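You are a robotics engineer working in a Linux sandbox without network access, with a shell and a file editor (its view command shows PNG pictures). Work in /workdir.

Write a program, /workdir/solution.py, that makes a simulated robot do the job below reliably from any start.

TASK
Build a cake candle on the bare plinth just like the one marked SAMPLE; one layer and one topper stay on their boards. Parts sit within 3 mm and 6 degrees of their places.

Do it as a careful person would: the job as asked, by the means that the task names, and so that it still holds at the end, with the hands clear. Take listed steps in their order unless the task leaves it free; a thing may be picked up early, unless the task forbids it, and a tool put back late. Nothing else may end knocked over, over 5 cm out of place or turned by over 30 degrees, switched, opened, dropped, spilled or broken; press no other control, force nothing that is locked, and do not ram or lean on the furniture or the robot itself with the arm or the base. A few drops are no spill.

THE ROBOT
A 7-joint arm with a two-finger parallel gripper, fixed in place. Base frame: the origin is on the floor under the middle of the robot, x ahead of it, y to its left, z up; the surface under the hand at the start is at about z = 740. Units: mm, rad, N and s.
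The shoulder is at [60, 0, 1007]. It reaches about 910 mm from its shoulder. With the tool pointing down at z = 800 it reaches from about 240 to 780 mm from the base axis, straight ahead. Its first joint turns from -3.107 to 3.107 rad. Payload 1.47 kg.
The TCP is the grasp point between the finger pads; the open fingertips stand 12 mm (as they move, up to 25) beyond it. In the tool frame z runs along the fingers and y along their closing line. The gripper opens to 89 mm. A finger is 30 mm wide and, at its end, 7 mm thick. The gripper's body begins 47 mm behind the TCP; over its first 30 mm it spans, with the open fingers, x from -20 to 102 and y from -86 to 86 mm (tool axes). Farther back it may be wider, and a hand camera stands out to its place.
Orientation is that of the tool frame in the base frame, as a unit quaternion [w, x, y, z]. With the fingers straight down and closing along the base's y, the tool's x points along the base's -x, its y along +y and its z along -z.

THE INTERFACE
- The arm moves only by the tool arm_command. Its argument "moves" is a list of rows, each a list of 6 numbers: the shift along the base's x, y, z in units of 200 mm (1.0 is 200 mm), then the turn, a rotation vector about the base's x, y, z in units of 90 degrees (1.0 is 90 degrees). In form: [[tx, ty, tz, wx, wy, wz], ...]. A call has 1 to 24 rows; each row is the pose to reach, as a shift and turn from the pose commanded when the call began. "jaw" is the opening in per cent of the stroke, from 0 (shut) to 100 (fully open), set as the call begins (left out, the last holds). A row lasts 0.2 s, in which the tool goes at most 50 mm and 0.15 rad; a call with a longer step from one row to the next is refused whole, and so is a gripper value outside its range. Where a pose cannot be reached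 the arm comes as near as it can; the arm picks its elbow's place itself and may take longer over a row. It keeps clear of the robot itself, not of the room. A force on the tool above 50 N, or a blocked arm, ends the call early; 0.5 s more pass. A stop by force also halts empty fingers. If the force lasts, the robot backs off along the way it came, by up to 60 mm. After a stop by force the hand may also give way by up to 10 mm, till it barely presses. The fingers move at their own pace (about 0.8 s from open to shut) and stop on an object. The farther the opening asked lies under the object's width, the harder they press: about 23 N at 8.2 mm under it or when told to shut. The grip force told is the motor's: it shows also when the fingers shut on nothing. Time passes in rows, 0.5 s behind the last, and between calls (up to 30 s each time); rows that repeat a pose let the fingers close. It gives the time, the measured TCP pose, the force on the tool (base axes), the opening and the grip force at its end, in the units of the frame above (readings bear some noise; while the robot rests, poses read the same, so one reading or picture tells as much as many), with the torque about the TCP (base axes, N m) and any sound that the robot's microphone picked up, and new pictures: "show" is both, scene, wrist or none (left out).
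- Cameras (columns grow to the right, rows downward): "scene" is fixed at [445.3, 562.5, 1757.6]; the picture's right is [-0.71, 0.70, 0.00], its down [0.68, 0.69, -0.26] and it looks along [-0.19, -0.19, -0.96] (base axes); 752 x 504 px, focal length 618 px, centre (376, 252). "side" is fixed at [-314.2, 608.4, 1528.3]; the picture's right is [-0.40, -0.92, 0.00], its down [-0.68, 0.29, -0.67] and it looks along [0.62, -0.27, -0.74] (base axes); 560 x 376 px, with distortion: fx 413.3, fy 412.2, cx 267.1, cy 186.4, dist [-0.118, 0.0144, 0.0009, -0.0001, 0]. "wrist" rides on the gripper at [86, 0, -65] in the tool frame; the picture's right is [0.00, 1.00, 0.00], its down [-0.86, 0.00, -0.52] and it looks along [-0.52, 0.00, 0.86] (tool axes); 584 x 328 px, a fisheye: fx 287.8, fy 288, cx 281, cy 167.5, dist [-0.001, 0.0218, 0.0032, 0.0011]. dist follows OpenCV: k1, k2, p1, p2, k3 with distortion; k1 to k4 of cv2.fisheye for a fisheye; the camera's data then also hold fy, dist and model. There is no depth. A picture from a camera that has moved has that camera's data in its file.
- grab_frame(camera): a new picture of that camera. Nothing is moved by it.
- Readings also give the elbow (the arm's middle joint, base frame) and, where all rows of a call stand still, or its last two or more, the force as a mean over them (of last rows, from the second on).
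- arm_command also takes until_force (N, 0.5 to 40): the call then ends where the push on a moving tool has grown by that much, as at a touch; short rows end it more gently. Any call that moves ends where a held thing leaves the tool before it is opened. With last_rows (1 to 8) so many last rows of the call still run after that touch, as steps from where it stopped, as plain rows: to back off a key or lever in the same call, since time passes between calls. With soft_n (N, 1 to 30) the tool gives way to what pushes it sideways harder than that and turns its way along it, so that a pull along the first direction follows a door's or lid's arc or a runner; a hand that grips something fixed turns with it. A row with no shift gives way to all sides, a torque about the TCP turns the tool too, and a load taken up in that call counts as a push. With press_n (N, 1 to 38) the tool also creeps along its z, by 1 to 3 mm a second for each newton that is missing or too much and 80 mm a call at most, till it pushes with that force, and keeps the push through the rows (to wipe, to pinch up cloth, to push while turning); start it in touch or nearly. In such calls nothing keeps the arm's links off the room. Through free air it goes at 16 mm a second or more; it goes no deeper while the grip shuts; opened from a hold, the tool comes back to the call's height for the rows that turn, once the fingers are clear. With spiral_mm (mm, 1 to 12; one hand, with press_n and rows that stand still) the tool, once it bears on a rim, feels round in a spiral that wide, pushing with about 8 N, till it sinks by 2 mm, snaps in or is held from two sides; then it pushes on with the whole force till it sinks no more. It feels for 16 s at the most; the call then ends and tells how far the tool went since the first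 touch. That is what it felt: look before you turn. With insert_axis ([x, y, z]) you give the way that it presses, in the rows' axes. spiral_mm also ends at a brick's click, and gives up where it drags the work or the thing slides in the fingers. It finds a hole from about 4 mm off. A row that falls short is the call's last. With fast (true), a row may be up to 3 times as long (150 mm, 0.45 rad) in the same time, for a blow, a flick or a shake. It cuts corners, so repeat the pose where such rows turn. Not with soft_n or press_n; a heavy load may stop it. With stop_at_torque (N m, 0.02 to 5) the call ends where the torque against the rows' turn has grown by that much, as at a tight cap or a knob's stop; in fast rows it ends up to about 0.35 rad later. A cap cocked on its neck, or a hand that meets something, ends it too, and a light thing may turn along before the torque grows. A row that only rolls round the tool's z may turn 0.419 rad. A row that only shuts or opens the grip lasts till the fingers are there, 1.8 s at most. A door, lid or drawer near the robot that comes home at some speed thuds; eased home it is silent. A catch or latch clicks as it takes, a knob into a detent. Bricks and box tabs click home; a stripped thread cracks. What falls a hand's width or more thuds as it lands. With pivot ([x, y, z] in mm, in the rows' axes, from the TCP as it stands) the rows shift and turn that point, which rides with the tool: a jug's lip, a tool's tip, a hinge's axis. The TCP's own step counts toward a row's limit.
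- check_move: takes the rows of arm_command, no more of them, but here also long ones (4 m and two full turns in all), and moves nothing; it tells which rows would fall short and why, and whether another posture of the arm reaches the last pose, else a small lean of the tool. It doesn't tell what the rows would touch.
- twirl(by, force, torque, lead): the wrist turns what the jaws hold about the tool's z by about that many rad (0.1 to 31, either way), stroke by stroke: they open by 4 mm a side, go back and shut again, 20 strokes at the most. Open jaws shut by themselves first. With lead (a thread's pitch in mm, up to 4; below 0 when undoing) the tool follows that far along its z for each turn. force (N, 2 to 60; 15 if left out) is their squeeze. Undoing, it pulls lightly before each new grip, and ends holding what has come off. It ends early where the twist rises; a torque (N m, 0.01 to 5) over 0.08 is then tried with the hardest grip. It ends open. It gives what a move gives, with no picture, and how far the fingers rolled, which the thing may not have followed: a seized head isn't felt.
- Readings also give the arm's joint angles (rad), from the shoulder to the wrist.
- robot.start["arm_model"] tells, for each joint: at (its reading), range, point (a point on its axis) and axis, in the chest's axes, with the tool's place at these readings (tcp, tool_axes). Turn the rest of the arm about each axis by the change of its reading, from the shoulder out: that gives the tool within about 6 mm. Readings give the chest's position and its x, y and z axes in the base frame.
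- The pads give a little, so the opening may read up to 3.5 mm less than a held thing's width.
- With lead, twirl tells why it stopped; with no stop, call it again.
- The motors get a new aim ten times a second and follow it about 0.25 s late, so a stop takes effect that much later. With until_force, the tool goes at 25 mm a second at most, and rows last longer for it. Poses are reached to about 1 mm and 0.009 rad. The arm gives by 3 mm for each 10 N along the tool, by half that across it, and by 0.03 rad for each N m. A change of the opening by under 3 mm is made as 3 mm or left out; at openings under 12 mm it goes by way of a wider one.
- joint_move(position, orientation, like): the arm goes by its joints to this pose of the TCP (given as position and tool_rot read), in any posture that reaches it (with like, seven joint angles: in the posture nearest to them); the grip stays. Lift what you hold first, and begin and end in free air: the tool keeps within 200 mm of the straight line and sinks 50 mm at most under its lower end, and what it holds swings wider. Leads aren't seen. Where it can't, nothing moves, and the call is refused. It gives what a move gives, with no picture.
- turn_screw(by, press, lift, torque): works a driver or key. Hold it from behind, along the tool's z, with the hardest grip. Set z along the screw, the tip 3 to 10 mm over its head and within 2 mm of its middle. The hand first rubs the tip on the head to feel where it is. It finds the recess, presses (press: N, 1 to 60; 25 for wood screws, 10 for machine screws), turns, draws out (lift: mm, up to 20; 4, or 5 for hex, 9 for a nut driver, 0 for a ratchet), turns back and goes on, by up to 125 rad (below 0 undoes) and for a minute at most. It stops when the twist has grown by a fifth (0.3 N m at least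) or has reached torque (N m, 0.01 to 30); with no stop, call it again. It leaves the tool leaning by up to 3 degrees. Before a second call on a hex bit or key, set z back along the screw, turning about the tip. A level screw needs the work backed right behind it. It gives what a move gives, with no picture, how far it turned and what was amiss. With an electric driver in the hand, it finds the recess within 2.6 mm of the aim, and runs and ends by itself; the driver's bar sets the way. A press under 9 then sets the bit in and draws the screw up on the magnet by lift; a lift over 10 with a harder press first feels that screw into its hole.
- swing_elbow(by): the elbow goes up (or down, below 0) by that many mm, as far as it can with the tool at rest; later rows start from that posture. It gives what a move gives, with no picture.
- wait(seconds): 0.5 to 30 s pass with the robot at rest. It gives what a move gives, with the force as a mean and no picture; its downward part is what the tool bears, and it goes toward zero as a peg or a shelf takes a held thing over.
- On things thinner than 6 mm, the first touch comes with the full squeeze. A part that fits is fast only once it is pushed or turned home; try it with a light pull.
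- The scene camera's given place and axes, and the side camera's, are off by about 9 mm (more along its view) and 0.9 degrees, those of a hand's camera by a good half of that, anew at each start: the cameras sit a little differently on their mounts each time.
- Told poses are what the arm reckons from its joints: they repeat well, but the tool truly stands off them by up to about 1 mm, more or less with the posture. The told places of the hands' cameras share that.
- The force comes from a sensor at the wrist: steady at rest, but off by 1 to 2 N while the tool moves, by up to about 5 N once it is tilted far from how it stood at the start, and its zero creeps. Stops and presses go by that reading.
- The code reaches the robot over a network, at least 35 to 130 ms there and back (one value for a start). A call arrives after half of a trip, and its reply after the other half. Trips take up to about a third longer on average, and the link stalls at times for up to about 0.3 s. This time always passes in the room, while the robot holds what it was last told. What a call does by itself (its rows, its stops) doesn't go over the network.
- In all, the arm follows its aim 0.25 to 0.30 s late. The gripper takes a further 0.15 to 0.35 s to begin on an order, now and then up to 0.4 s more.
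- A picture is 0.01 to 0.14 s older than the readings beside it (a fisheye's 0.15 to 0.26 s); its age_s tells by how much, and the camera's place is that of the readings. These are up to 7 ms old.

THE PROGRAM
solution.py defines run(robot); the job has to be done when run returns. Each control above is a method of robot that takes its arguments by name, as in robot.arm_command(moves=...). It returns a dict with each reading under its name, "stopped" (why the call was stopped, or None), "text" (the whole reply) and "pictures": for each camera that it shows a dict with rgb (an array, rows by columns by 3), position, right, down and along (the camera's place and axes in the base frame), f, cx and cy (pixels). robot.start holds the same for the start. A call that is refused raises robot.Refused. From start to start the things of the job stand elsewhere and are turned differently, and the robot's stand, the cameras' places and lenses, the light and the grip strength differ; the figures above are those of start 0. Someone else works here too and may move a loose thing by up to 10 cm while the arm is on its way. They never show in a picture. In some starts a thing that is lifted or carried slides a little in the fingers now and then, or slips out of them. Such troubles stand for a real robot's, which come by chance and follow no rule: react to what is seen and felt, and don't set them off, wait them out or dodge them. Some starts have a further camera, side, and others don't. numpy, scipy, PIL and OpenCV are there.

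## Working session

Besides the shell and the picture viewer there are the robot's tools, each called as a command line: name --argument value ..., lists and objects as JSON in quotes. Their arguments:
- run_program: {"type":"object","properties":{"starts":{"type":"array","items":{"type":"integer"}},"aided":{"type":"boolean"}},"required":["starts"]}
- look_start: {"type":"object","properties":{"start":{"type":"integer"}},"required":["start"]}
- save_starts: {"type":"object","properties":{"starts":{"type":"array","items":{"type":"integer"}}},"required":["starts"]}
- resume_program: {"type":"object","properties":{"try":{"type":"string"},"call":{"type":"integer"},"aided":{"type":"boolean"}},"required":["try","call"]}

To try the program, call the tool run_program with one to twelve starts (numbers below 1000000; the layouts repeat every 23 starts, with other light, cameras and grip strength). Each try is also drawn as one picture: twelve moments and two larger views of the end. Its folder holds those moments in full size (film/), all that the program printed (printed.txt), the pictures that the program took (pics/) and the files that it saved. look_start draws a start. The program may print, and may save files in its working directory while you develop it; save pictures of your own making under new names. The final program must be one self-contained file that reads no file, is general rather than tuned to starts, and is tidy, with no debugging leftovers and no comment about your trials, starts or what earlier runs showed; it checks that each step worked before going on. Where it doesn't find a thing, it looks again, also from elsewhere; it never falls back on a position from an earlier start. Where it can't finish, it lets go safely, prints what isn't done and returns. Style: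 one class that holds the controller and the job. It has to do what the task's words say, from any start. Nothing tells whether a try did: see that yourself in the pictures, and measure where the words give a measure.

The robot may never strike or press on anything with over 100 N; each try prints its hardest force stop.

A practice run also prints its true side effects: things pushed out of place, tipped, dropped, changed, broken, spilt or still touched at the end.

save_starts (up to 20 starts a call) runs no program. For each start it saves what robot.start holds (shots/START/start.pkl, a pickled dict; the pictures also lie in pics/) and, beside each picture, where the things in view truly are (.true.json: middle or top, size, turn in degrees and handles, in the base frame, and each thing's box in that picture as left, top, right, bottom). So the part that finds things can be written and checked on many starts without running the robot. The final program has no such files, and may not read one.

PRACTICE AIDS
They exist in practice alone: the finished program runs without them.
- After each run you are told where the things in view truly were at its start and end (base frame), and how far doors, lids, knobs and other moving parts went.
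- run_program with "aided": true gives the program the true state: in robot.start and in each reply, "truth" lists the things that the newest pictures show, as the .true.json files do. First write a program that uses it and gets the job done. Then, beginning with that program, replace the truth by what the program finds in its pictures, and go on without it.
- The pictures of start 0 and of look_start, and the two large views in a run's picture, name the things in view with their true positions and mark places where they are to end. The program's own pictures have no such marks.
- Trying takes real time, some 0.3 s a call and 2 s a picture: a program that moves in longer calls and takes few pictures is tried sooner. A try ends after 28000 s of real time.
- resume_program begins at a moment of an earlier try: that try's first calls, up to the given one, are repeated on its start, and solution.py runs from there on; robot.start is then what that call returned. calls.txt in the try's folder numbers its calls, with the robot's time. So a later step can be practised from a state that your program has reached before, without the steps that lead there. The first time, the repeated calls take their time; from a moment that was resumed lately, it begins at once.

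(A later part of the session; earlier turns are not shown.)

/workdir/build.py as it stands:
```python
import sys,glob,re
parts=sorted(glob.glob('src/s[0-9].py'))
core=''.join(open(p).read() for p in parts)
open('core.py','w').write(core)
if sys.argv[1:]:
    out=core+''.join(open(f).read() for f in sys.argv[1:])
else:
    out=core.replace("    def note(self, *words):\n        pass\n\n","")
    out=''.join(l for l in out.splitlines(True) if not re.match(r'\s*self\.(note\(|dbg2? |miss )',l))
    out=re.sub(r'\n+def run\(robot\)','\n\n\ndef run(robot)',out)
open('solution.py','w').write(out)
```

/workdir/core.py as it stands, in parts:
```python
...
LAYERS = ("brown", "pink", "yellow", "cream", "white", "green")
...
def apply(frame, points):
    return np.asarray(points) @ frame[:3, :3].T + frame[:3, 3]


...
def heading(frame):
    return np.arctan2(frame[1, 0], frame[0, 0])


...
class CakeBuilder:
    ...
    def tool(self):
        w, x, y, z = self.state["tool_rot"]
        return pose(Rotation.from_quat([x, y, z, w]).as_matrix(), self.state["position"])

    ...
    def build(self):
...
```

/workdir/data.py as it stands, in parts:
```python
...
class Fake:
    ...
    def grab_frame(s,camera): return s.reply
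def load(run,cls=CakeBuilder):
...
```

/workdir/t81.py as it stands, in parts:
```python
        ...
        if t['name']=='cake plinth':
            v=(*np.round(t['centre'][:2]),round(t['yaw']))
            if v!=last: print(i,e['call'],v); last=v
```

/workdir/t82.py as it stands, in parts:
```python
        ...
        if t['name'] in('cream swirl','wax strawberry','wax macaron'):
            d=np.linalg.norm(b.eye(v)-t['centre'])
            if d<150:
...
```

run_program --starts '[544,550,551]'

```text
start 544: the program ran to its end; ended at 444 s after 260 calls; force stops 0; side effects: none; picture: runs/044_start544/film.png
truly, at the start (base frame, mm): cake plinth middle [394.0, 488.0, 791.0], turned -134.0 degrees; brown wax layer middle [596.0, 363.0, 758.0], turned -47.0 degrees; pink wax layer middle [480.0, 253.0, 758.0], turned -47.0 degrees; yellow wax layer middle [195.0, 608.0, 758.0], turned -41.0 degrees; cream wax layer middle [538.0, 308.0, 758.0], turned -47.0 degrees; white wax layer middle [247.0, 669.0, 758.0], turned -41.0 degrees; cream swirl middle [152.0, 558.0, 761.0], turned -41.0 degrees; cream swirl middle [432.0, 207.0, 761.0], turned -47.0 degrees; wax macaron middle [468.0, 169.0, 756.0], turned -47.0 degrees; wax heart middle [396.0, 245.0, 759.0], turned -47.0 degrees; wax strawberry middle [113.0, 592.0, 759.0], turned -41.0 degrees; wax blueberry middle [192.0, 524.0, 756.0], turned -41.0 degrees; strawberry layer board middle [225.0, 643.0, 751.0], turned -41.0 degrees
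truly, at the end (base frame, mm): cake plinth middle [394.0, 488.0, 791.0], turned -134.0 degrees; brown wax layer middle [394.0, 488.0, 762.0], turned 45.0 degrees; pink wax layer middle [394.0, 489.0, 774.0], turned 46.0 degrees; yellow wax layer middle [394.0, 489.0, 786.0], turned -134.0 degrees; cream wax layer middle [394.0, 489.0, 798.0], turned 46.0 degrees; white wax layer middle [394.0, 489.0, 810.0], turned -134.0 degrees; cream swirl middle [376.0, 470.0, 825.0], turned -135.0 degrees; cream swirl middle [412.0, 507.0, 825.0], turned 47.0 degrees; wax macaron middle [358.0, 451.0, 820.0], turned 48.0 degrees; wax heart middle [394.0, 489.0, 823.0], turned 47.0 degrees; wax strawberry middle [430.0, 527.0, 823.0], turned -134.0 degrees; wax blueberry middle [192.0, 524.0, 756.0], turned -41.0 degrees; strawberry layer board middle [225.0, 643.0, 751.0], turned -41.0 degrees; green wax layer middle [300.0, 729.0, 758.0], turned -41.0 degrees; sample cake candle middle [593.0, 599.0, 791.0], turned -27.0 degrees; macaron layer board middle [513.0, 284.0, 751.0], turned -47.0 degrees
The sample, from the bottom up: brown, pink, yellow, cream, white, heart, strawberry, macaron
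heart part hd -47 base 132 tilt 0.00 grip y -90 pitch 0.00 play 14.0
   placed: part 0 y -90
strawberry part hd -130 base 140 tilt 0.00 grip y 180 pitch 0.00 play 14.0
   placed: part 90 y -90
macaron part hd -138 base 132 tilt 0.00 grip y 0 pitch 0.00 play 14.0
   placed: part -90 y -90
swirl part hd -130 base 140 tilt 0.00 grip y 180 pitch 0.00 play 14.0
   placed: part 90 y -90
swirl part hd -138 base 132 tilt 0.00 grip y 0 pitch 0.00 play 14.0
   placed: part -90 y -90
The cake candle is finished.

start 550: the program ran to its end; ended at 451 s after 275 calls; force stops 0; side effects: none; picture: runs/044_start550/film.png
truly, at the start (base frame, mm): cake plinth middle [425.0, 370.0, 791.0], turned 28.0 degrees; brown wax layer middle [693.0, 255.0, 758.0], turned -66.0 degrees; pink wax layer middle [546.0, 190.0, 758.0], turned -66.0 degrees; yellow wax layer middle [183.0, 498.0, 758.0], turned -50.0 degrees; cream wax layer middle [619.0, 222.0, 758.0], turned -66.0 degrees; white wax layer middle [244.0, 549.0, 758.0], turned -50.0 degrees; cream swirl middle [132.0, 456.0, 761.0], turned -50.0 degrees; cream swirl middle [486.0, 163.0, 761.0], turned -66.0 degrees; wax macaron middle [507.0, 116.0, 756.0], turned -66.0 degrees; wax heart middle [465.0, 211.0, 759.0], turned -66.0 degrees; wax strawberry middle [48.0, 525.0, 756.0], turned 131.0 degrees; wax blueberry middle [165.0, 416.0, 756.0], turned -50.0 degrees; strawberry layer board middle [218.0, 527.0, 751.0], turned -50.0 degrees; green wax layer middle [306.0, 600.0, 758.0], turned -50.0 degrees
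truly, at the end (base frame, mm): cake plinth middle [425.0, 370.0, 791.0], turned 28.0 degrees; brown wax layer middle [425.0, 370.0, 762.0], turned 27.0 degrees; pink wax layer middle [426.0, 371.0, 774.0], turned 28.0 degrees; yellow wax layer middle [426.0, 371.0, 786.0], turned -152.0 degrees; cream wax layer middle [426.0, 371.0, 798.0], turned 28.0 degrees; white wax layer middle [426.0, 371.0, 810.0], turned -152.0 degrees; cream swirl middle [403.0, 358.0, 825.0], turned -150.0 degrees; cream swirl middle [449.0, 383.0, 825.0], turned 30.0 degrees; wax macaron middle [380.0, 346.0, 820.0], turned 43.0 degrees; wax heart middle [426.0, 371.0, 823.0], turned -151.0 degrees; wax strawberry middle [472.0, 395.0, 823.0], turned 34.0 degrees; sample cake candle middle [537.0, 535.0, 791.0], turned -19.0 degrees; wax blueberry middle [165.0, 416.0, 756.0], turned -50.0 degrees; strawberry layer board middle [218.0, 527.0, 751.0], turned -50.0 degrees; green wax layer middle [306.0, 600.0, 758.0], turned -50.0 degrees; macaron layer board middle [588.0, 209.0, 751.0], turned -66.0 degrees
The sample, from the bottom up: brown, pink, yellow, cream, white, heart, strawberry, macaron
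Setback: the pink part slipped out of the fingers.
Setback: the cream part slipped out of the fingers.
heart part hd -67 base 112 tilt 0.00 grip y 90 pitch 0.00 play 14.0
   placed: part 180 y -90
strawberry part hd -142 base 128 tilt 0.00 grip y 180 pitch 0.00 play 14.0
   placed: part 90 y -90
macaron part hd -158 base 112 tilt 0.00 grip y 0 pitch 0.00 play 14.0
   placed: part -90 y -90
swirl part hd -142 base 128 tilt 0.00 grip y 180 pitch 0.00 play 14.0
   placed: part 90 y -90
swirl part hd -158 base 112 tilt 0.00 grip y 0 pitch 0.00 play 14.0
   placed: part -90 y -90
The cake candle is finished.

start 551: the program ran to its end; ended at 428 s after 256 calls; force stops 0; side effects: none; picture: runs/044_start551/film.png
truly, at the start (base frame, mm): cake plinth middle [292.0, 405.0, 791.0], turned -43.0 degrees; brown wax layer middle [585.0, 293.0, 758.0], turned -61.0 degrees; pink wax layer middle [445.0, 216.0, 758.0], turned -61.0 degrees; yellow wax layer middle [112.0, 510.0, 758.0], turned -43.0 degrees; cream wax layer middle [515.0, 254.0, 758.0], turned -61.0 degrees; white wax layer middle [167.0, 568.0, 758.0], turned -43.0 degrees; cream swirl middle [67.0, 462.0, 761.0], turned -43.0 degrees; cream swirl middle [387.0, 184.0, 761.0], turned -61.0 degrees; wax macaron middle [412.0, 139.0, 756.0], turned -61.0 degrees; wax heart middle [362.0, 230.0, 759.0], turned -61.0 degrees; wax strawberry middle [29.0, 497.0, 759.0], turned -43.0 degrees; wax blueberry middle [104.0, 426.0, 756.0], turned -43.0 degrees; strawberry layer board middle [144.0, 543.0, 751.0], turned -43.0 degrees; green wax layer middle [222.0, 626.0, 758.0], turned -43.0 degrees; sample cake candle middle [445.0, 580.0, 791.0], turned -51.0 degrees
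truly, at the end (base frame, mm): cake plinth middle [292.0, 405.0, 791.0], turned -43.0 degrees; brown wax layer middle [292.0, 404.0, 762.0], turned -43.0 degrees; pink wax layer middle [291.0, 405.0, 774.0], turned -43.0 degrees; yellow wax layer middle [292.0, 405.0, 786.0], turned -43.0 degrees; cream wax layer middle [292.0, 405.0, 798.0], turned -42.0 degrees; white wax layer middle [292.0, 405.0, 810.0], turned -43.0 degrees; cream swirl middle [310.0, 387.0, 825.0], turned -42.0 degrees; cream swirl middle [272.0, 423.0, 825.0], turned -80.0 degrees; wax macaron middle [253.0, 440.0, 820.0], turned -45.0 degrees; wax heart middle [291.0, 405.0, 823.0], turned -43.0 degrees; wax strawberry middle [330.0, 370.0, 823.0], turned -32.0 degrees; wax blueberry middle [105.0, 426.0, 756.0], turned -43.0 degrees; strawberry layer board middle [144.0, 543.0, 751.0], turned -43.0 degrees; green wax layer middle [222.0, 626.0, 758.0], turned -43.0 degrees; sample cake candle middle [445.0, 580.0, 791.0], turned -51.0 degrees; macaron layer board middle [485.0, 238.0, 751.0], turned -61.0 degrees
The sample, from the bottom up: brown, pink, yellow, cream, white, heart, strawberry, macaron
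heart part hd -61 base 120 tilt 0.00 grip y 90 pitch 0.00 play 14.0
   placed: part 180 y -90
strawberry part hd -134 base 136 tilt 0.00 grip y 180 pitch 0.00 play 14.0
   placed: part 90 y -90
macaron part hd -150 base 120 tilt 0.00 grip y 0 pitch 0.00 play 14.0
   placed: part 90 y 90
swirl part hd -134 base 136 tilt 0.00 grip y 180 pitch 0.00 play 14.0
   placed: part 90 y -90
swirl part hd -150 base 120 tilt 0.00 grip y 0 pitch 0.00 play 14.0
   placed: part 90 y 90
The cake candle is finished.
```

```bash
cd /workdir && cat > spin_dev.py <<'E'


class Dev(CakeBuilder):
    def spin(self, kind, tag):
        if kind in LAYERS or kind == 'heart':
            return
        things = self.robot.grab_frame(camera="wrist")["truth"]
        things = things if isinstance(things, list) else things.get("things", things)
        best = None
        for t in (things.values() if isinstance(things, dict) else things):
            s = str(t)
            if kind in s and 'board' not in s:
                m = t.get('middle', t.get('top'))
                d = np.linalg.norm(np.array(m[:2]) - self.tool[:2, 3])
                if best is None or d < best[0]:
                    best = d, t
        if best is None:
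            print(kind, tag, 'unseen'); return
        t = best[1]
        yaw = [v for k, v in t.items() if 'turn' in k][0]
        local = apply(np.linalg.inv(self.tool), np.array(t.get('middle', t.get('top')), float))
        print(kind, tag, 'rel %.0f' % ((yaw - np.degrees(heading(self.tool)) + 90) % 180 - 90), local.round(1).tolist(), 'w %.1f' % self.state['gripper_width'])
    def pick(self, part, sites, rough=False):
        self.kind = part.kind
        ok = super().pick(part, sites, rough)
        self.spin(part.kind, 'lifted')
        return ok
    def set_opening(self, opening):
        self.spin(self.kind, 'before jaw %d' % opening)
        super().set_opening(opening)
        self.spin(self.kind, 'after')
def run(robot):
    Dev(robot).build()
E
python3 build.py spin_dev.py; python3 - <<'E'
import json,glob
f=sorted(glob.glob('/workdir/shots/*/pics/*wrist.true.json'))[0]
d=json.load(open(f)); print(type(d), str(d)[:400])
E
```

```text
<class 'dict'> {'time_s': 0.0, 'things': [{'name': 'cake plinth', 'centre': [406.0, 480.0, 791.0], 'size': [172.0, 80.0, 103.0], 'yaw': -131.0, 'tilt': 0, 'foot_top_z': [740.0, 843.0], 'box': [285, 115, 389, 216]}, {'name': 'brown wax layer', 'centre': [548.0, 394.0, 758.0], 'size': [136.0, 50.0, 12.0], 'yaw': -36.0, 'tilt': 0, 'foot_top_z': [752.0, 764.0], 'box': [256, 207, 319, 263]}, {'name': 'pink wax layer'
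```

```bash
cd /workdir && python3 - <<'E'
s=open('spin_dev.py').read()
s=s.replace("t.get('middle', t.get('top'))","t['centre']").replace("[v for k, v in t.items() if 'turn' in k][0]","t['yaw']")
open('spin_dev.py','w').write(s)
E
python3 build.py spin_dev.py
```

```text
(no output)
```

run_program --starts '[550,551]' --aided true

```text
start 550: the program ran to its end; ended at 435 s after 287 calls; force stops 0; side effects: none; picture: runs/045_start550/film.png
truly, at the start (base frame, mm): cake plinth middle [425.0, 370.0, 791.0], turned 28.0 degrees; brown wax layer middle [693.0, 255.0, 758.0], turned -66.0 degrees; pink wax layer middle [546.0, 190.0, 758.0], turned -66.0 degrees; yellow wax layer middle [183.0, 498.0, 758.0], turned -50.0 degrees; cream wax layer middle [619.0, 222.0, 758.0], turned -66.0 degrees; white wax layer middle [244.0, 549.0, 758.0], turned -50.0 degrees; cream swirl middle [132.0, 456.0, 761.0], turned -50.0 degrees; cream swirl middle [486.0, 163.0, 761.0], turned -66.0 degrees; wax macaron middle [507.0, 116.0, 756.0], turned -66.0 degrees; wax heart middle [465.0, 211.0, 759.0], turned -66.0 degrees; wax strawberry middle [48.0, 525.0, 756.0], turned 131.0 degrees; wax blueberry middle [165.0, 416.0, 756.0], turned -50.0 degrees; strawberry layer board middle [218.0, 527.0, 751.0], turned -50.0 degrees; green wax layer middle [306.0, 600.0, 758.0], turned -50.0 degrees
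truly, at the end (base frame, mm): cake plinth middle [426.0, 371.0, 791.0], turned 28.0 degrees; brown wax layer middle [426.0, 370.0, 762.0], turned 28.0 degrees; pink wax layer middle [426.0, 370.0, 774.0], turned 28.0 degrees; yellow wax layer middle [426.0, 371.0, 786.0], turned -151.0 degrees; cream wax layer middle [426.0, 371.0, 798.0], turned 28.0 degrees; white wax layer middle [425.0, 371.0, 810.0], turned -152.0 degrees; cream swirl middle [402.0, 359.0, 825.0], turned -150.0 degrees; cream swirl middle [448.0, 383.0, 825.0], turned 30.0 degrees; wax macaron middle [379.0, 346.0, 820.0], turned 30.0 degrees; wax heart middle [425.0, 371.0, 823.0], turned -152.0 degrees; wax strawberry middle [471.0, 396.0, 823.0], turned 32.0 degrees; sample cake candle middle [537.0, 535.0, 791.0], turned -19.0 degrees; wax blueberry middle [165.0, 416.0, 756.0], turned -50.0 degrees; strawberry layer board middle [218.0, 527.0, 751.0], turned -50.0 degrees; green wax layer middle [306.0, 600.0, 758.0], turned -50.0 degrees; macaron layer board middle [588.0, 208.0, 751.0], turned -66.0 degrees
The sample, from the bottom up: brown, pink, yellow, cream, white, heart, strawberry, macaron
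Setback: the pink part slipped out of the fingers.
strawberry before jaw 0 rel 3 [-4.8, 0.2, 19.5] w 34.8
strawberry after rel 4 [-5.6, -0.4, 18.6] w 20.8
strawberry lifted rel 4 [-5.7, -0.0, 18.6] w 20.8
strawberry before jaw 27 rel 4 [-4.9, 0.3, 19.5] w 20.8
strawberry after rel 4 [-4.9, 0.3, 20.5] w 27.2
macaron before jaw 0 rel 2 [-1.0, -0.1, 23.8] w 36.0
macaron after rel 2 [-0.4, 1.2, 22.8] w 22.0
macaron lifted rel 2 [-0.1, 0.6, 23.2] w 22.0
macaron before jaw 28 rel 2 [-1.7, 0.0, 23.7] w 22.0
macaron after rel 2 [-1.7, 0.0, 23.7] w 28.8
swirl before jaw 0 rel 2 [0.4, -0.0, 18.0] w 35.6
swirl after rel 2 [0.4, -0.0, 18.0] w 22.0
swirl lifted rel 1 [-0.2, -0.4, 18.4] w 22.0
swirl before jaw 29 rel 2 [-0.5, -0.1, 18.1] w 22.0
swirl after rel 2 [-0.5, -0.1, 18.2] w 28.8
swirl before jaw 0 rel 2 [-0.5, 1.1, 18.3] w 36.4
swirl after rel 2 [-0.2, 0.2, 18.3] w 22.0
swirl lifted rel 2 [-0.1, 0.5, 18.0] w 22.0
swirl before jaw 29 rel 2 [-1.2, 0.2, 18.5] w 22.0
swirl after rel 2 [-1.1, 0.3, 18.6] w 28.8
The cake candle is finished.

start 551: the program ran to its end; ended at 442 s after 287 calls; force stops 0; side effects: none; picture: runs/045_start551/film.png
truly, at the start (base frame, mm): cake plinth middle [292.0, 405.0, 791.0], turned -43.0 degrees; brown wax layer middle [585.0, 293.0, 758.0], turned -61.0 degrees; pink wax layer middle [445.0, 216.0, 758.0], turned -61.0 degrees; yellow wax layer middle [112.0, 510.0, 758.0], turned -43.0 degrees; cream wax layer middle [515.0, 254.0, 758.0], turned -61.0 degrees; white wax layer middle [167.0, 568.0, 758.0], turned -43.0 degrees; cream swirl middle [67.0, 462.0, 761.0], turned -43.0 degrees; cream swirl middle [387.0, 184.0, 761.0], turned -61.0 degrees; wax macaron middle [412.0, 139.0, 756.0], turned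 -61.0 degrees; wax heart middle [362.0, 230.0, 759.0], turned -61.0 degrees; wax strawberry middle [29.0, 497.0, 759.0], turned -43.0 degrees; wax blueberry middle [104.0, 426.0, 756.0], turned -43.0 degrees; strawberry layer board middle [144.0, 543.0, 751.0], turned -43.0 degrees; green wax layer middle [222.0, 626.0, 758.0], turned -43.0 degrees; sample cake candle middle [445.0, 580.0, 791.0], turned -51.0 degrees
truly, at the end (base frame, mm): cake plinth middle [292.0, 405.0, 791.0], turned -43.0 degrees; brown wax layer middle [291.0, 405.0, 762.0], turned -43.0 degrees; pink wax layer middle [292.0, 405.0, 774.0], turned -43.0 degrees; yellow wax layer middle [291.0, 405.0, 786.0], turned -42.0 degrees; cream wax layer middle [292.0, 405.0, 798.0], turned -43.0 degrees; white wax layer middle [291.0, 405.0, 810.0], turned -42.0 degrees; cream swirl middle [311.0, 388.0, 825.0], turned -42.0 degrees; cream swirl middle [272.0, 423.0, 825.0], turned -44.0 degrees; wax macaron middle [253.0, 440.0, 820.0], turned -57.0 degrees; wax heart middle [292.0, 406.0, 823.0], turned -43.0 degrees; wax strawberry middle [330.0, 370.0, 823.0], turned -43.0 degrees; wax blueberry middle [104.0, 426.0, 756.0], turned -43.0 degrees; strawberry layer board middle [143.0, 543.0, 751.0], turned -43.0 degrees; green wax layer middle [222.0, 626.0, 758.0], turned -43.0 degrees; sample cake candle middle [445.0, 580.0, 791.0], turned -51.0 degrees; macaron layer board middle [485.0, 238.0, 751.0], turned -61.0 degrees
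The sample, from the bottom up: brown, pink, yellow, cream, white, heart, strawberry, macaron
Setback: the white part slipped out of the fingers.
strawberry before jaw 0 rel 1 [0.5, -0.1, 20.5] w 34.9
strawberry after rel 1 [0.5, -0.1, 20.7] w 21.2
strawberry lifted rel 0 [1.3, 0.0, 19.5] w 21.2
strawberry before jaw 27 rel 0 [1.1, -0.6, 20.6] w 21.2
strawberry after rel 0 [1.0, -0.7, 20.7] w 27.4
macaron before jaw 0 rel -1 [0.3, -0.8, 23.8] w 35.6
macaron after rel -1 [-0.2, 0.2, 22.8] w 22.0
macaron lifted rel -1 [0.7, 0.0, 22.8] w 22.0
macaron before jaw 28 rel -15 [0.2, -0.1, 23.3] w 21.6
macaron after rel -15 [0.2, -0.1, 23.3] w 28.4
swirl before jaw 0 rel 1 [-0.2, -0.1, 17.6] w 36.0
swirl after rel 1 [0.7, -0.3, 17.5] w 22.0
swirl lifted rel 1 [0.8, -0.1, 17.4] w 22.0
swirl before jaw 29 rel 1 [0.6, 0.1, 17.2] w 22.0
swirl after rel 1 [0.5, 0.2, 17.2] w 28.8
swirl before jaw 0 rel -1 [-0.3, -0.2, 18.0] w 36.0
swirl after rel -1 [-0.7, 0.5, 17.9] w 22.0
swirl lifted rel -1 [-0.4, 0.6, 17.7] w 22.0
swirl before jaw 29 rel -1 [-1.0, 0.1, 17.7] w 22.0
swirl after rel -1 [-0.8, 0.2, 15.9] w 28.8
The cake candle is finished.
```

```bash
cd /workdir && python3 build.py && cmp solution.py final_v8.py && echo same && grep -c "Dev\|truth" solution.py; tail -3 solution.py
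```

```text
same
0

def run(robot):
    CakeBuilder(robot).build()
```

run_program --starts '[555,556,557,558,559,560,561,562,563,564]'

```text
start 555: the program ran to its end; ended at 438 s after 268 calls; force stops 0; side effects: none; picture: runs/046_start555/film.png
truly, at the start (base frame, mm): cake plinth middle [477.0, 354.0, 791.0], turned -13.0 degrees; brown wax layer middle [657.0, 234.0, 758.0], turned -44.0 degrees; pink wax layer middle [545.0, 119.0, 758.0], turned -44.0 degrees; yellow wax layer middle [275.0, 501.0, 758.0], turned -45.0 degrees; cream wax layer middle [601.0, 176.0, 758.0], turned -44.0 degrees; white wax layer middle [332.0, 558.0, 758.0], turned -45.0 degrees; cream swirl middle [229.0, 455.0, 761.0], turned -45.0 degrees; cream swirl middle [500.0, 71.0, 761.0], turned -44.0 degrees; wax macaron middle [537.0, 35.0, 756.0], turned -44.0 degrees; wax heart middle [462.0, 107.0, 759.0], turned -44.0 degrees; wax strawberry middle [192.0, 491.0, 759.0], turned -45.0 degrees; macaron layer board middle [577.0, 152.0, 751.0], turned -44.0 degrees
truly, at the end (base frame, mm): cake plinth middle [477.0, 354.0, 791.0], turned -13.0 degrees; brown wax layer middle [477.0, 354.0, 762.0], turned -12.0 degrees; pink wax layer middle [478.0, 354.0, 774.0], turned -13.0 degrees; yellow wax layer middle [477.0, 354.0, 786.0], turned -12.0 degrees; cream wax layer middle [478.0, 354.0, 798.0], turned -13.0 degrees; white wax layer middle [478.0, 353.0, 810.0], turned -12.0 degrees; cream swirl middle [503.0, 348.0, 825.0], turned -14.0 degrees; cream swirl middle [452.0, 359.0, 825.0], turned -12.0 degrees; wax macaron middle [427.0, 364.0, 820.0], turned -12.0 degrees; wax heart middle [478.0, 354.0, 823.0], turned -11.0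 degrees; wax strawberry middle [529.0, 343.0, 823.0], turned -14.0 degrees; wax blueberry middle [265.0, 418.0, 756.0], turned -45.0 degrees; strawberry layer board middle [308.0, 534.0, 751.0], turned -45.0 degrees; green wax layer middle [389.0, 614.0, 758.0], turned -45.0 degrees; sample cake candle middle [606.0, 502.0, 791.0], turned -81.0 degrees; macaron layer board middle [577.0, 152.0, 751.0], turned -44.0 degrees
The sample, from the bottom up: brown, pink, yellow, cream, white, heart, strawberry, macaron
Setback: the white part slipped out of the fingers.
The cake candle is finished.

start 556: the program ran to its end; ended at 477 s after 293 calls; force stops 0; side effects: none; picture: runs/046_start556/film.png
truly, at the start (base frame, mm): cake plinth middle [493.0, 521.0, 791.0], turned 33.0 degrees; brown wax layer middle [700.0, 385.0, 758.0], turned -49.0 degrees; pink wax layer middle [579.0, 280.0, 758.0], turned -49.0 degrees; yellow wax layer middle [217.0, 655.0, 758.0], turned -56.0 degrees; cream wax layer middle [639.0, 333.0, 758.0], turned -49.0 degrees; white wax layer middle [284.0, 700.0, 758.0], turned -56.0 degrees; cream swirl middle [163.0, 618.0, 761.0], turned -56.0 degrees; cream swirl middle [529.0, 237.0, 761.0], turned -49.0 degrees; wax macaron middle [563.0, 198.0, 756.0], turned -49.0 degrees; wax heart middle [495.0, 276.0, 759.0], turned -49.0 degrees; wax strawberry middle [133.0, 661.0, 759.0], turned -56.0 degrees; wax blueberry middle [192.0, 575.0, 756.0], turned -56.0 degrees
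truly, at the end (base frame, mm): cake plinth middle [493.0, 521.0, 791.0], turned 33.0 degrees; brown wax layer middle [493.0, 521.0, 762.0], turned 33.0 degrees; pink wax layer middle [492.0, 521.0, 774.0], turned 33.0 degrees; yellow wax layer middle [493.0, 522.0, 786.0], turned -147.0 degrees; cream wax layer middle [493.0, 522.0, 798.0], turned -147.0 degrees; white wax layer middle [493.0, 522.0, 810.0], turned -147.0 degrees; cream swirl middle [471.0, 507.0, 825.0], turned -147.0 degrees; cream swirl middle [515.0, 535.0, 825.0], turned 32.0 degrees; wax macaron middle [450.0, 493.0, 820.0], turned 32.0 degrees; wax heart middle [493.0, 522.0, 823.0], turned 34.0 degrees; wax strawberry middle [537.0, 550.0, 823.0], turned 19.0 degrees; sample cake candle middle [646.0, 623.0, 791.0], turned -38.0 degrees; green wax layer middle [350.0, 744.0, 758.0], turned -56.0 degrees; strawberry layer board middle [255.0, 680.0, 751.0], turned -56.0 degrees; wax blueberry middle [192.0, 575.0, 756.0], turned -56.0 degrees; macaron layer board middle [613.0, 310.0, 751.0], turned -49.0 degrees
The sample, from the bottom up: brown, pink, yellow, cream, white, heart, strawberry, macaron
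The cake candle is finished.

start 557: the program ran to its end; ended at 436 s after 268 calls; force stops 0; side effects: none; picture: runs/046_start557/film.png
truly, at the start (base frame, mm): cake plinth middle [394.0, 354.0, 791.0], turned 32.0 degrees; brown wax layer middle [692.0, 198.0, 758.0], turned -66.0 degrees; pink wax layer middle [546.0, 134.0, 758.0], turned -66.0 degrees; yellow wax layer middle [233.0, 480.0, 758.0], turned -47.0 degrees; cream wax layer middle [619.0, 166.0, 758.0], turned -66.0 degrees; white wax layer middle [292.0, 534.0, 758.0], turned -47.0 degrees; cream swirl middle [184.0, 435.0, 761.0], turned -47.0 degrees; cream swirl middle [485.0, 108.0, 761.0], turned -66.0 degrees; wax macaron middle [506.0, 60.0, 756.0], turned -66.0 degrees; wax heart middle [464.0, 156.0, 759.0], turned -66.0 degrees; wax strawberry middle [149.0, 473.0, 759.0], turned -47.0 degrees; wax blueberry middle [220.0, 397.0, 756.0], turned -47.0 degrees; strawberry layer board middle [267.0, 511.0, 751.0], turned -47.0 degrees; green wax layer middle [350.0, 589.0, 758.0], turned -47.0 degrees
truly, at the end (base frame, mm): cake plinth middle [394.0, 354.0, 791.0], turned 32.0 degrees; brown wax layer middle [394.0, 354.0, 762.0], turned 33.0 degrees; pink wax layer middle [394.0, 354.0, 774.0], turned 32.0 degrees; yellow wax layer middle [394.0, 354.0, 786.0], turned -147.0 degrees; cream wax layer middle [395.0, 354.0, 798.0], turned 32.0 degrees; white wax layer middle [394.0, 354.0, 810.0], turned -148.0 degrees; cream swirl middle [372.0, 340.0, 825.0], turned -146.0 degrees; cream swirl middle [416.0, 368.0, 825.0], turned 33.0 degrees; wax macaron middle [438.0, 382.0, 820.0], turned 34.0 degrees; wax heart middle [394.0, 354.0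, 823.0], turned 32.0 degrees; wax strawberry middle [350.0, 326.0, 823.0], turned -147.0 degrees; wax blueberry middle [220.0, 397.0, 756.0], turned -47.0 degrees; strawberry layer board middle [267.0, 511.0, 751.0], turned -47.0 degrees; green wax layer middle [350.0, 588.0, 758.0], turned -47.0 degrees; sample cake candle middle [555.0, 488.0, 791.0], turned -70.0 degrees; macaron layer board middle [588.0, 153.0, 751.0], turned -66.0 degrees
truly, parts that move: room door lever turns from 0 (shut) to 40 (open) degrees: -0 at the start, -0 to -0 on the way, -0 at the end
The sample, from the bottom up: brown, pink, yellow, cream, white, heart, strawberry, macaron
Setback: the cream part slipped out of the fingers.
The cake candle is finished.

start 558: the program ran to its end; ended at 417 s after 262 calls; force stops 0; side effects: none; picture: runs/046_start558/film.png
truly, at the start (base frame, mm): cake plinth middle [263.0, 412.0, 791.0], turned -141.0 degrees; brown wax layer middle [581.0, 360.0, 758.0], turned -44.0 degrees; pink wax layer middle [470.0, 245.0, 758.0], turned -44.0 degrees; yellow wax layer middle [147.0, 579.0, 758.0], turned -40.0 degrees; cream wax layer middle [526.0, 303.0, 758.0], turned -44.0 degrees; white wax layer middle [198.0, 641.0, 758.0], turned -40.0 degrees; cream swirl middle [105.0, 529.0, 761.0], turned -40.0 degrees; cream swirl middle [424.0, 198.0, 761.0], turned -44.0 degrees; wax macaron middle [461.0, 162.0, 756.0], turned -44.0 degrees; wax heart middle [386.0, 234.0, 759.0], turned -44.0 degrees; wax strawberry middle [65.0, 562.0, 759.0], turned -40.0 degrees; wax blueberry middle [145.0, 495.0, 756.0], turned -39.0 degrees
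truly, at the end (base frame, mm): cake plinth middle [263.0, 412.0, 791.0], turned -141.0 degrees; brown wax layer middle [263.0, 412.0, 762.0], turned 39.0 degrees; pink wax layer middle [263.0, 413.0, 774.0], turned 39.0 degrees; yellow wax layer middle [264.0, 413.0, 786.0], turned -140.0 degrees; cream wax layer middle [263.0, 412.0, 798.0], turned 39.0 degrees; white wax layer middle [263.0, 413.0, 810.0], turned -141.0 degrees; cream swirl middle [243.0, 396.0, 825.0], turned 40.0 degrees; cream swirl middle [284.0, 429.0, 825.0], turned 39.0 degrees; wax macaron middle [304.0, 446.0, 820.0], turned 39.0 degrees; wax heart middle [263.0, 413.0, 823.0], turned 39.0 degrees; wax strawberry middle [223.0, 380.0, 823.0], turned 40.0 degrees; wax blueberry middle [145.0, 495.0, 756.0], turned -39.0 degrees; strawberry layer board middle [176.0, 615.0, 751.0], turned -40.0 degrees; green wax layer middle [248.0, 703.0, 758.0], turned -40.0 degrees; sample cake candle middle [492.0, 576.0, 791.0], turned -70.0 degrees; macaron layer board middle [502.0, 278.0, 751.0], turned -44.0 degrees
The sample, from the bottom up: brown, pink, yellow, cream, white, heart, strawberry, macaron
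The cake candle is finished.

start 559: the program ran to its end; ended at 450 s after 254 calls; force stops 0; side effects: none; picture: runs/046_start559/film.png
truly, at the start (base frame, mm): cake plinth middle [451.0, 341.0, 791.0], turned -69.0 degrees; brown wax layer middle [724.0, 237.0, 758.0], turned -59.0 degrees; pink wax layer middle [586.0, 155.0, 758.0], turned -59.0 degrees; yellow wax layer middle [232.0, 527.0, 758.0], turned -27.0 degrees; cream wax layer middle [655.0, 196.0, 758.0], turned -59.0 degrees; white wax layer middle [268.0, 599.0, 758.0], turned -27.0 degrees; cream swirl middle [202.0, 468.0, 761.0], turned -27.0 degrees; cream swirl middle [530.0, 121.0, 761.0], turned -59.0 degrees; wax macaron middle [556.0, 76.0, 756.0], turned -59.0 degrees; wax heart middle [503.0, 166.0, 759.0], turned -59.0 degrees; wax strawberry middle [156.0, 492.0, 759.0], turned -27.0 degrees; macaron layer board middle [626.0, 178.0, 751.0], turned -59.0 degrees; sample cake candle middle [592.0, 468.0, 791.0], turned -69.0 degrees
truly, at the end (base frame, mm): cake plinth middle [451.0, 342.0, 791.0], turned -69.0 degrees; brown wax layer middle [451.0, 342.0, 762.0], turned -69.0 degrees; pink wax layer middle [451.0, 342.0, 774.0], turned -70.0 degrees; yellow wax layer middle [452.0, 342.0, 786.0], turned -69.0 degrees; cream wax layer middle [452.0, 342.0, 798.0], turned -70.0 degrees; white wax layer middle [451.0, 342.0, 810.0], turned -69.0 degrees; cream swirl middle [460.0, 318.0, 825.0], turned -68.0 degrees; cream swirl middle [442.0, 366.0, 825.0], turned -68.0 degrees; wax macaron middle [432.0, 391.0, 820.0], turned -68.0 degrees; wax heart middle [451.0, 342.0, 823.0], turned -68.0 degrees; wax strawberry middle [469.0, 294.0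, 823.0], turned -68.0 degrees; wax blueberry middle [249.0, 445.0, 756.0], turned -26.0 degrees; strawberry layer board middle [252.0, 568.0, 751.0], turned -27.0 degrees; sample cake candle middle [592.0, 468.0, 791.0], turned -69.0 degrees; green wax layer middle [303.0, 670.0, 758.0], turned -27.0 degrees; macaron layer board middle [625.0, 178.0, 751.0], turned -59.0 degrees
The sample, from the bottom up: brown, pink, yellow, cream, white, heart, strawberry, macaron
The cake candle is finished.

start 560: the program ran to its end; ended at 438 s after 269 calls; force stops 0; side effects: none; picture: runs/046_start560/film.png
truly, at the start (base frame, mm): cake plinth middle [477.0, 427.0, 791.0], turned 50.0 degrees; brown wax layer middle [737.0, 243.0, 758.0], turned -54.0 degrees; pink wax layer middle [607.0, 150.0, 758.0], turned -54.0 degrees; yellow wax layer middle [233.0, 534.0, 758.0], turned -31.0 degrees; cream wax layer middle [672.0, 196.0, 758.0], turned -54.0 degrees; white wax layer middle [274.0, 602.0, 758.0], turned -31.0 degrees; cream swirl middle [199.0, 477.0, 761.0], turned -31.0 degrees; cream swirl middle [553.0, 111.0, 761.0], turned -54.0 degrees; wax macaron middle [584.0, 69.0, 756.0], turned -54.0 degrees; wax heart middle [523.0, 153.0, 759.0], turned -54.0 degrees; wax strawberry middle [155.0, 504.0, 759.0], turned -31.0 degrees; wax blueberry middle [244.0, 450.0, 756.0], turned -31.0 degrees; sample cake candle middle [634.0, 484.0, 791.0], turned -47.0 degrees; macaron layer board middle [644.0, 177.0, 751.0], turned -54.0 degrees
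truly, at the end (base frame, mm): cake plinth middle [477.0, 427.0, 791.0], turned 50.0 degrees; brown wax layer middle [477.0, 427.0, 762.0], turned 50.0 degrees; pink wax layer middle [476.0, 427.0, 774.0], turned 50.0 degrees; yellow wax layer middle [477.0, 428.0, 786.0], turned -130.0 degrees; cream wax layer middle [477.0, 428.0, 798.0], turned 50.0 degrees; white wax layer middle [476.0, 427.0, 810.0], turned -131.0 degrees; cream swirl middle [460.0, 408.0, 825.0], turned -128.0 degrees; cream swirl middle [493.0, 447.0, 825.0], turned 52.0 degrees; wax macaron middle [511.0, 466.0, 820.0], turned 52.0 degrees; wax heart middle [477.0, 427.0, 823.0], turned 50.0 degrees; wax strawberry middle [442.0, 388.0, 823.0], turned -130.0 degrees; wax blueberry middle [244.0, 450.0, 756.0], turned -31.0 degrees; strawberry layer board middle [257.0, 573.0, 751.0], turned -31.0 degrees; sample cake candle middle [634.0, 484.0, 791.0], turned -47.0 degrees; green wax layer middle [316.0, 671.0, 758.0], turned -31.0 degrees; macaron layer board middle [644.0, 177.0, 751.0], turned -54.0 degrees
The sample, from the bottom up: brown, pink, yellow, cream, white, heart, strawberry, macaron
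The cake candle is finished.

start 561: the program ran to its end; ended at 439 s after 258 calls; force stops 0; side effects: none; picture: runs/046_start561/film.png
truly, at the start (base frame, mm): cake plinth middle [475.0, 438.0, 791.0], turned -46.0 degrees; brown wax layer middle [709.0, 310.0, 758.0], turned -46.0 degrees; pink wax layer middle [593.0, 200.0, 758.0], turned -46.0 degrees; yellow wax layer middle [218.0, 548.0, 758.0], turned -58.0 degrees; cream wax layer middle [651.0, 255.0, 758.0], turned -46.0 degrees; white wax layer middle [287.0, 590.0, 758.0], turned -58.0 degrees; cream swirl middle [162.0, 514.0, 761.0], turned -58.0 degrees; cream swirl middle [545.0, 154.0, 761.0], turned -46.0 degrees; wax macaron middle [581.0, 117.0, 756.0], turned -46.0 degrees; wax heart middle [510.0, 192.0, 759.0], turned -46.0 degrees; wax strawberry middle [135.0, 558.0, 759.0], turned -58.0 degrees; sample cake candle middle [568.0, 544.0, 791.0], turned -72.0 degrees; wax blueberry middle [189.0, 470.0, 756.0], turned -58.0 degrees; macaron layer board middle [627.0, 231.0, 751.0], turned -46.0 degrees; strawberry layer board middle [258.0, 572.0, 751.0], turned -58.0 degrees; green wax layer middle [355.0, 632.0, 758.0], turned -58.0 degrees
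truly, at the end (base frame, mm): cake plinth middle [475.0, 438.0, 791.0], turned -46.0 degrees; brown wax layer middle [475.0, 439.0, 762.0], turned -46.0 degrees; pink wax layer middle [475.0, 438.0, 774.0], turned -47.0 degrees; yellow wax layer middle [475.0, 439.0, 786.0], turned -47.0 degrees; cream wax layer middle [475.0, 439.0, 798.0], turned -47.0 degrees; white wax layer middle [475.0, 439.0, 810.0], turned -46.0 degrees; cream swirl middle [492.0, 420.0, 825.0], turned -45.0 degrees; cream swirl middle [457.0, 457.0, 825.0], turned -45.0 degrees; wax macaron middle [439.0, 477.0, 820.0], turned -44.0 degrees; wax heart middle [475.0, 439.0, 823.0], turned -46.0 degrees; wax strawberry middle [511.0, 401.0, 823.0], turned -45.0 degrees; green wax layer middle [355.0, 632.0, 758.0], turned -58.0 degrees; strawberry layer board middle [258.0, 572.0, 751.0], turned -58.0 degrees; wax blueberry middle [190.0, 469.0, 756.0], turned -58.0 degrees; sample cake candle middle [568.0, 544.0, 791.0], turned -72.0 degrees; macaron layer board middle [626.0, 231.0, 751.0], turned -47.0 degrees
The sample, from the bottom up: brown, pink, yellow, cream, white, heart, strawberry, macaron
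The cake candle is finished.

start 562: the program ran to its end; ended at 556 s after 336 calls; force stops 0; side effects: none; picture: runs/046_start562/film.png
truly, at the start (base frame, mm): cake plinth middle [497.0, 475.0, 791.0], turned -59.0 degrees; brown wax layer middle [725.0, 411.0, 758.0], turned -28.0 degrees; pink wax layer middle [650.0, 270.0, 758.0], turned -28.0 degrees; yellow wax layer middle [279.0, 595.0, 758.0], turned -56.0 degrees; cream wax layer middle [687.0, 341.0, 758.0], turned -28.0 degrees; white wax layer middle [346.0, 640.0, 758.0], turned -56.0 degrees; cream swirl middle [225.0, 558.0, 761.0], turned -56.0 degrees; cream swirl middle [618.0, 212.0, 761.0], turned -28.0 degrees; wax macaron middle [664.0, 188.0, 756.0], turned -28.0 degrees; wax heart middle [573.0, 237.0, 759.0], turned -28.0 degrees; wax strawberry middle [196.0, 601.0, 759.0], turned -56.0 degrees
truly, at the end (base frame, mm): cake plinth middle [497.0, 475.0, 791.0], turned -59.0 degrees; brown wax layer middle [497.0, 475.0, 762.0], turned -59.0 degrees; pink wax layer middle [497.0, 474.0, 774.0], turned -59.0 degrees; yellow wax layer middle [498.0, 475.0, 786.0], turned -59.0 degrees; cream wax layer middle [498.0, 475.0, 798.0], turned -59.0 degrees; white wax layer middle [497.0, 475.0, 810.0], turned -60.0 degrees; cream swirl middle [510.0, 453.0, 825.0], turned -58.0 degrees; cream swirl middle [484.0, 498.0, 825.0], turned -83.0 degrees; wax macaron middle [471.0, 520.0, 820.0], turned -70.0 degrees; wax heart middle [497.0, 475.0, 823.0], turned -59.0 degrees; wax strawberry middle [523.0, 430.0, 823.0], turned -59.0 degrees; wax blueberry middle [254.0, 515.0, 756.0], turned -56.0 degrees; sample cake candle middle [605.0, 596.0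, 791.0], turned -17.0 degrees; strawberry layer board middle [317.0, 621.0, 751.0], turned -56.0 degrees; green wax layer middle [412.0, 685.0, 758.0], turned -56.0 degrees; macaron layer board middle [671.0, 310.0, 751.0], turned -28.0 degrees
The sample, from the bottom up: brown, pink, yellow, cream, white, heart, strawberry, macaron
Setback: the white part slipped out of the fingers.
Setback: the macaron part slipped out of the fingers.
The cake candle is finished.

start 563: the program ran to its end; ended at 500 s after 288 calls; force stops 0; side effects: none; picture: runs/046_start563/film.png
truly, at the start (base frame, mm): cake plinth middle [438.0, 579.0, 791.0], turned -21.0 degrees; brown wax layer middle [741.0, 399.0, 758.0], turned -66.0 degrees; pink wax layer middle [594.0, 334.0, 758.0], turned -66.0 degrees; yellow wax layer middle [183.0, 647.0, 758.0], turned -53.0 degrees; cream wax layer middle [667.0, 367.0, 758.0], turned -66.0 degrees; white wax layer middle [247.0, 694.0, 758.0], turned -53.0 degrees; cream swirl middle [130.0, 607.0, 761.0], turned -53.0 degrees; cream swirl middle [534.0, 307.0, 761.0], turned -66.0 degrees; wax macaron middle [555.0, 260.0, 756.0], turned -66.0 degrees; wax heart middle [513.0, 355.0, 759.0], turned -66.0 degrees; wax strawberry middle [99.0, 649.0, 759.0], turned -53.0 degrees; wax blueberry middle [161.0, 565.0, 756.0], turned -53.0 degrees; macaron layer board middle [636.0, 353.0, 751.0], turned -66.0 degrees
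truly, at the end (base frame, mm): cake plinth middle [438.0, 579.0, 791.0], turned -21.0 degrees; brown wax layer middle [438.0, 580.0, 762.0], turned -21.0 degrees; pink wax layer middle [438.0, 580.0, 774.0], turned -21.0 degrees; yellow wax layer middle [438.0, 580.0, 786.0], turned -22.0 degrees; cream wax layer middle [439.0, 580.0, 798.0], turned -21.0 degrees; white wax layer middle [438.0, 580.0, 810.0], turned -21.0 degrees; cream swirl middle [462.0, 570.0, 825.0], turned -23.0 degrees; cream swirl middle [414.0, 589.0, 825.0], turned 13.0 degrees; wax macaron middle [390.0, 599.0, 820.0], turned -19.0 degrees; wax heart middle [438.0, 580.0, 823.0], turned -22.0 degrees; wax strawberry middle [487.0, 561.0, 823.0], turned -23.0 degrees; green wax layer middle [311.0, 742.0, 758.0], turned -53.0 degrees; strawberry layer board middle [219.0, 674.0, 751.0], turned -53.0 degrees; wax blueberry middle [161.0, 565.0, 756.0], turned -53.0 degrees; sample cake candle middle [574.0, 676.0, 791.0], turned -58.0 degrees; macaron layer board middle [635.0, 352.0, 751.0], turned -66.0 degrees
The sample, from the bottom up: brown, pink, yellow, cream, white, heart, strawberry, macaron
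The cake candle is finished.

start 564: the program ran to its end; ended at 588 s after 346 calls; force stops 0; side effects: none; picture: runs/046_start564/film.png
truly, at the start (base frame, mm): cake plinth middle [396.0, 515.0, 791.0], turned -41.0 degrees; brown wax layer middle [734.0, 426.0, 758.0], turned -48.0 degrees; pink wax layer middle [615.0, 319.0, 758.0], turned -48.0 degrees; yellow wax layer middle [188.0, 616.0, 758.0], turned -47.0 degrees; cream wax layer middle [675.0, 373.0, 758.0], turned -48.0 degrees; white wax layer middle [246.0, 671.0, 758.0], turned -47.0 degrees; cream swirl middle [140.0, 570.0, 761.0], turned -47.0 degrees; cream swirl middle [566.0, 275.0, 761.0], turned -48.0 degrees; wax macaron middle [601.0, 236.0, 756.0], turned -48.0 degrees; wax heart middle [531.0, 314.0, 759.0], turned -48.0 degrees; wax strawberry middle [105.0, 608.0, 759.0], turned -47.0 degrees; wax blueberry middle [176.0, 533.0, 756.0], turned -47.0 degrees; strawberry layer board middle [222.0, 647.0, 751.0], turned -47.0 degrees
truly, at the end (base frame, mm): cake plinth middle [396.0, 515.0, 791.0], turned -41.0 degrees; brown wax layer middle [396.0, 516.0, 762.0], turned -41.0 degrees; pink wax layer middle [397.0, 515.0, 774.0], turned -41.0 degrees; yellow wax layer middle [396.0, 516.0, 786.0], turned -41.0 degrees; cream wax layer middle [396.0, 516.0, 798.0], turned -41.0 degrees; white wax layer middle [396.0, 515.0, 810.0], turned -41.0 degrees; cream swirl middle [416.0, 498.0, 825.0], turned -40.0 degrees; cream swirl middle [376.0, 532.0, 825.0], turned -41.0 degrees; wax macaron middle [357.0, 550.0, 820.0], turned -42.0 degrees; wax heart middle [396.0, 516.0, 823.0], turned -40.0 degrees; wax strawberry middle [436.0, 482.0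, 823.0], turned -30.0 degrees; wax blueberry middle [176.0, 533.0, 756.0], turned -47.0 degrees; strawberry layer board middle [222.0, 647.0, 751.0], turned -47.0 degrees; green wax layer middle [304.0, 726.0, 758.0], turned -47.0 degrees; sample cake candle middle [543.0, 664.0, 791.0], turned -24.0 degrees; macaron layer board middle [649.0, 350.0, 751.0], turned -48.0 degrees
The sample, from the bottom up: brown, pink, yellow, cream, white, heart, strawberry, macaron
Setback: the cream part slipped out of the fingers.
Setback: the cream part slipped out of the fingers.
The cake candle is finished.
```

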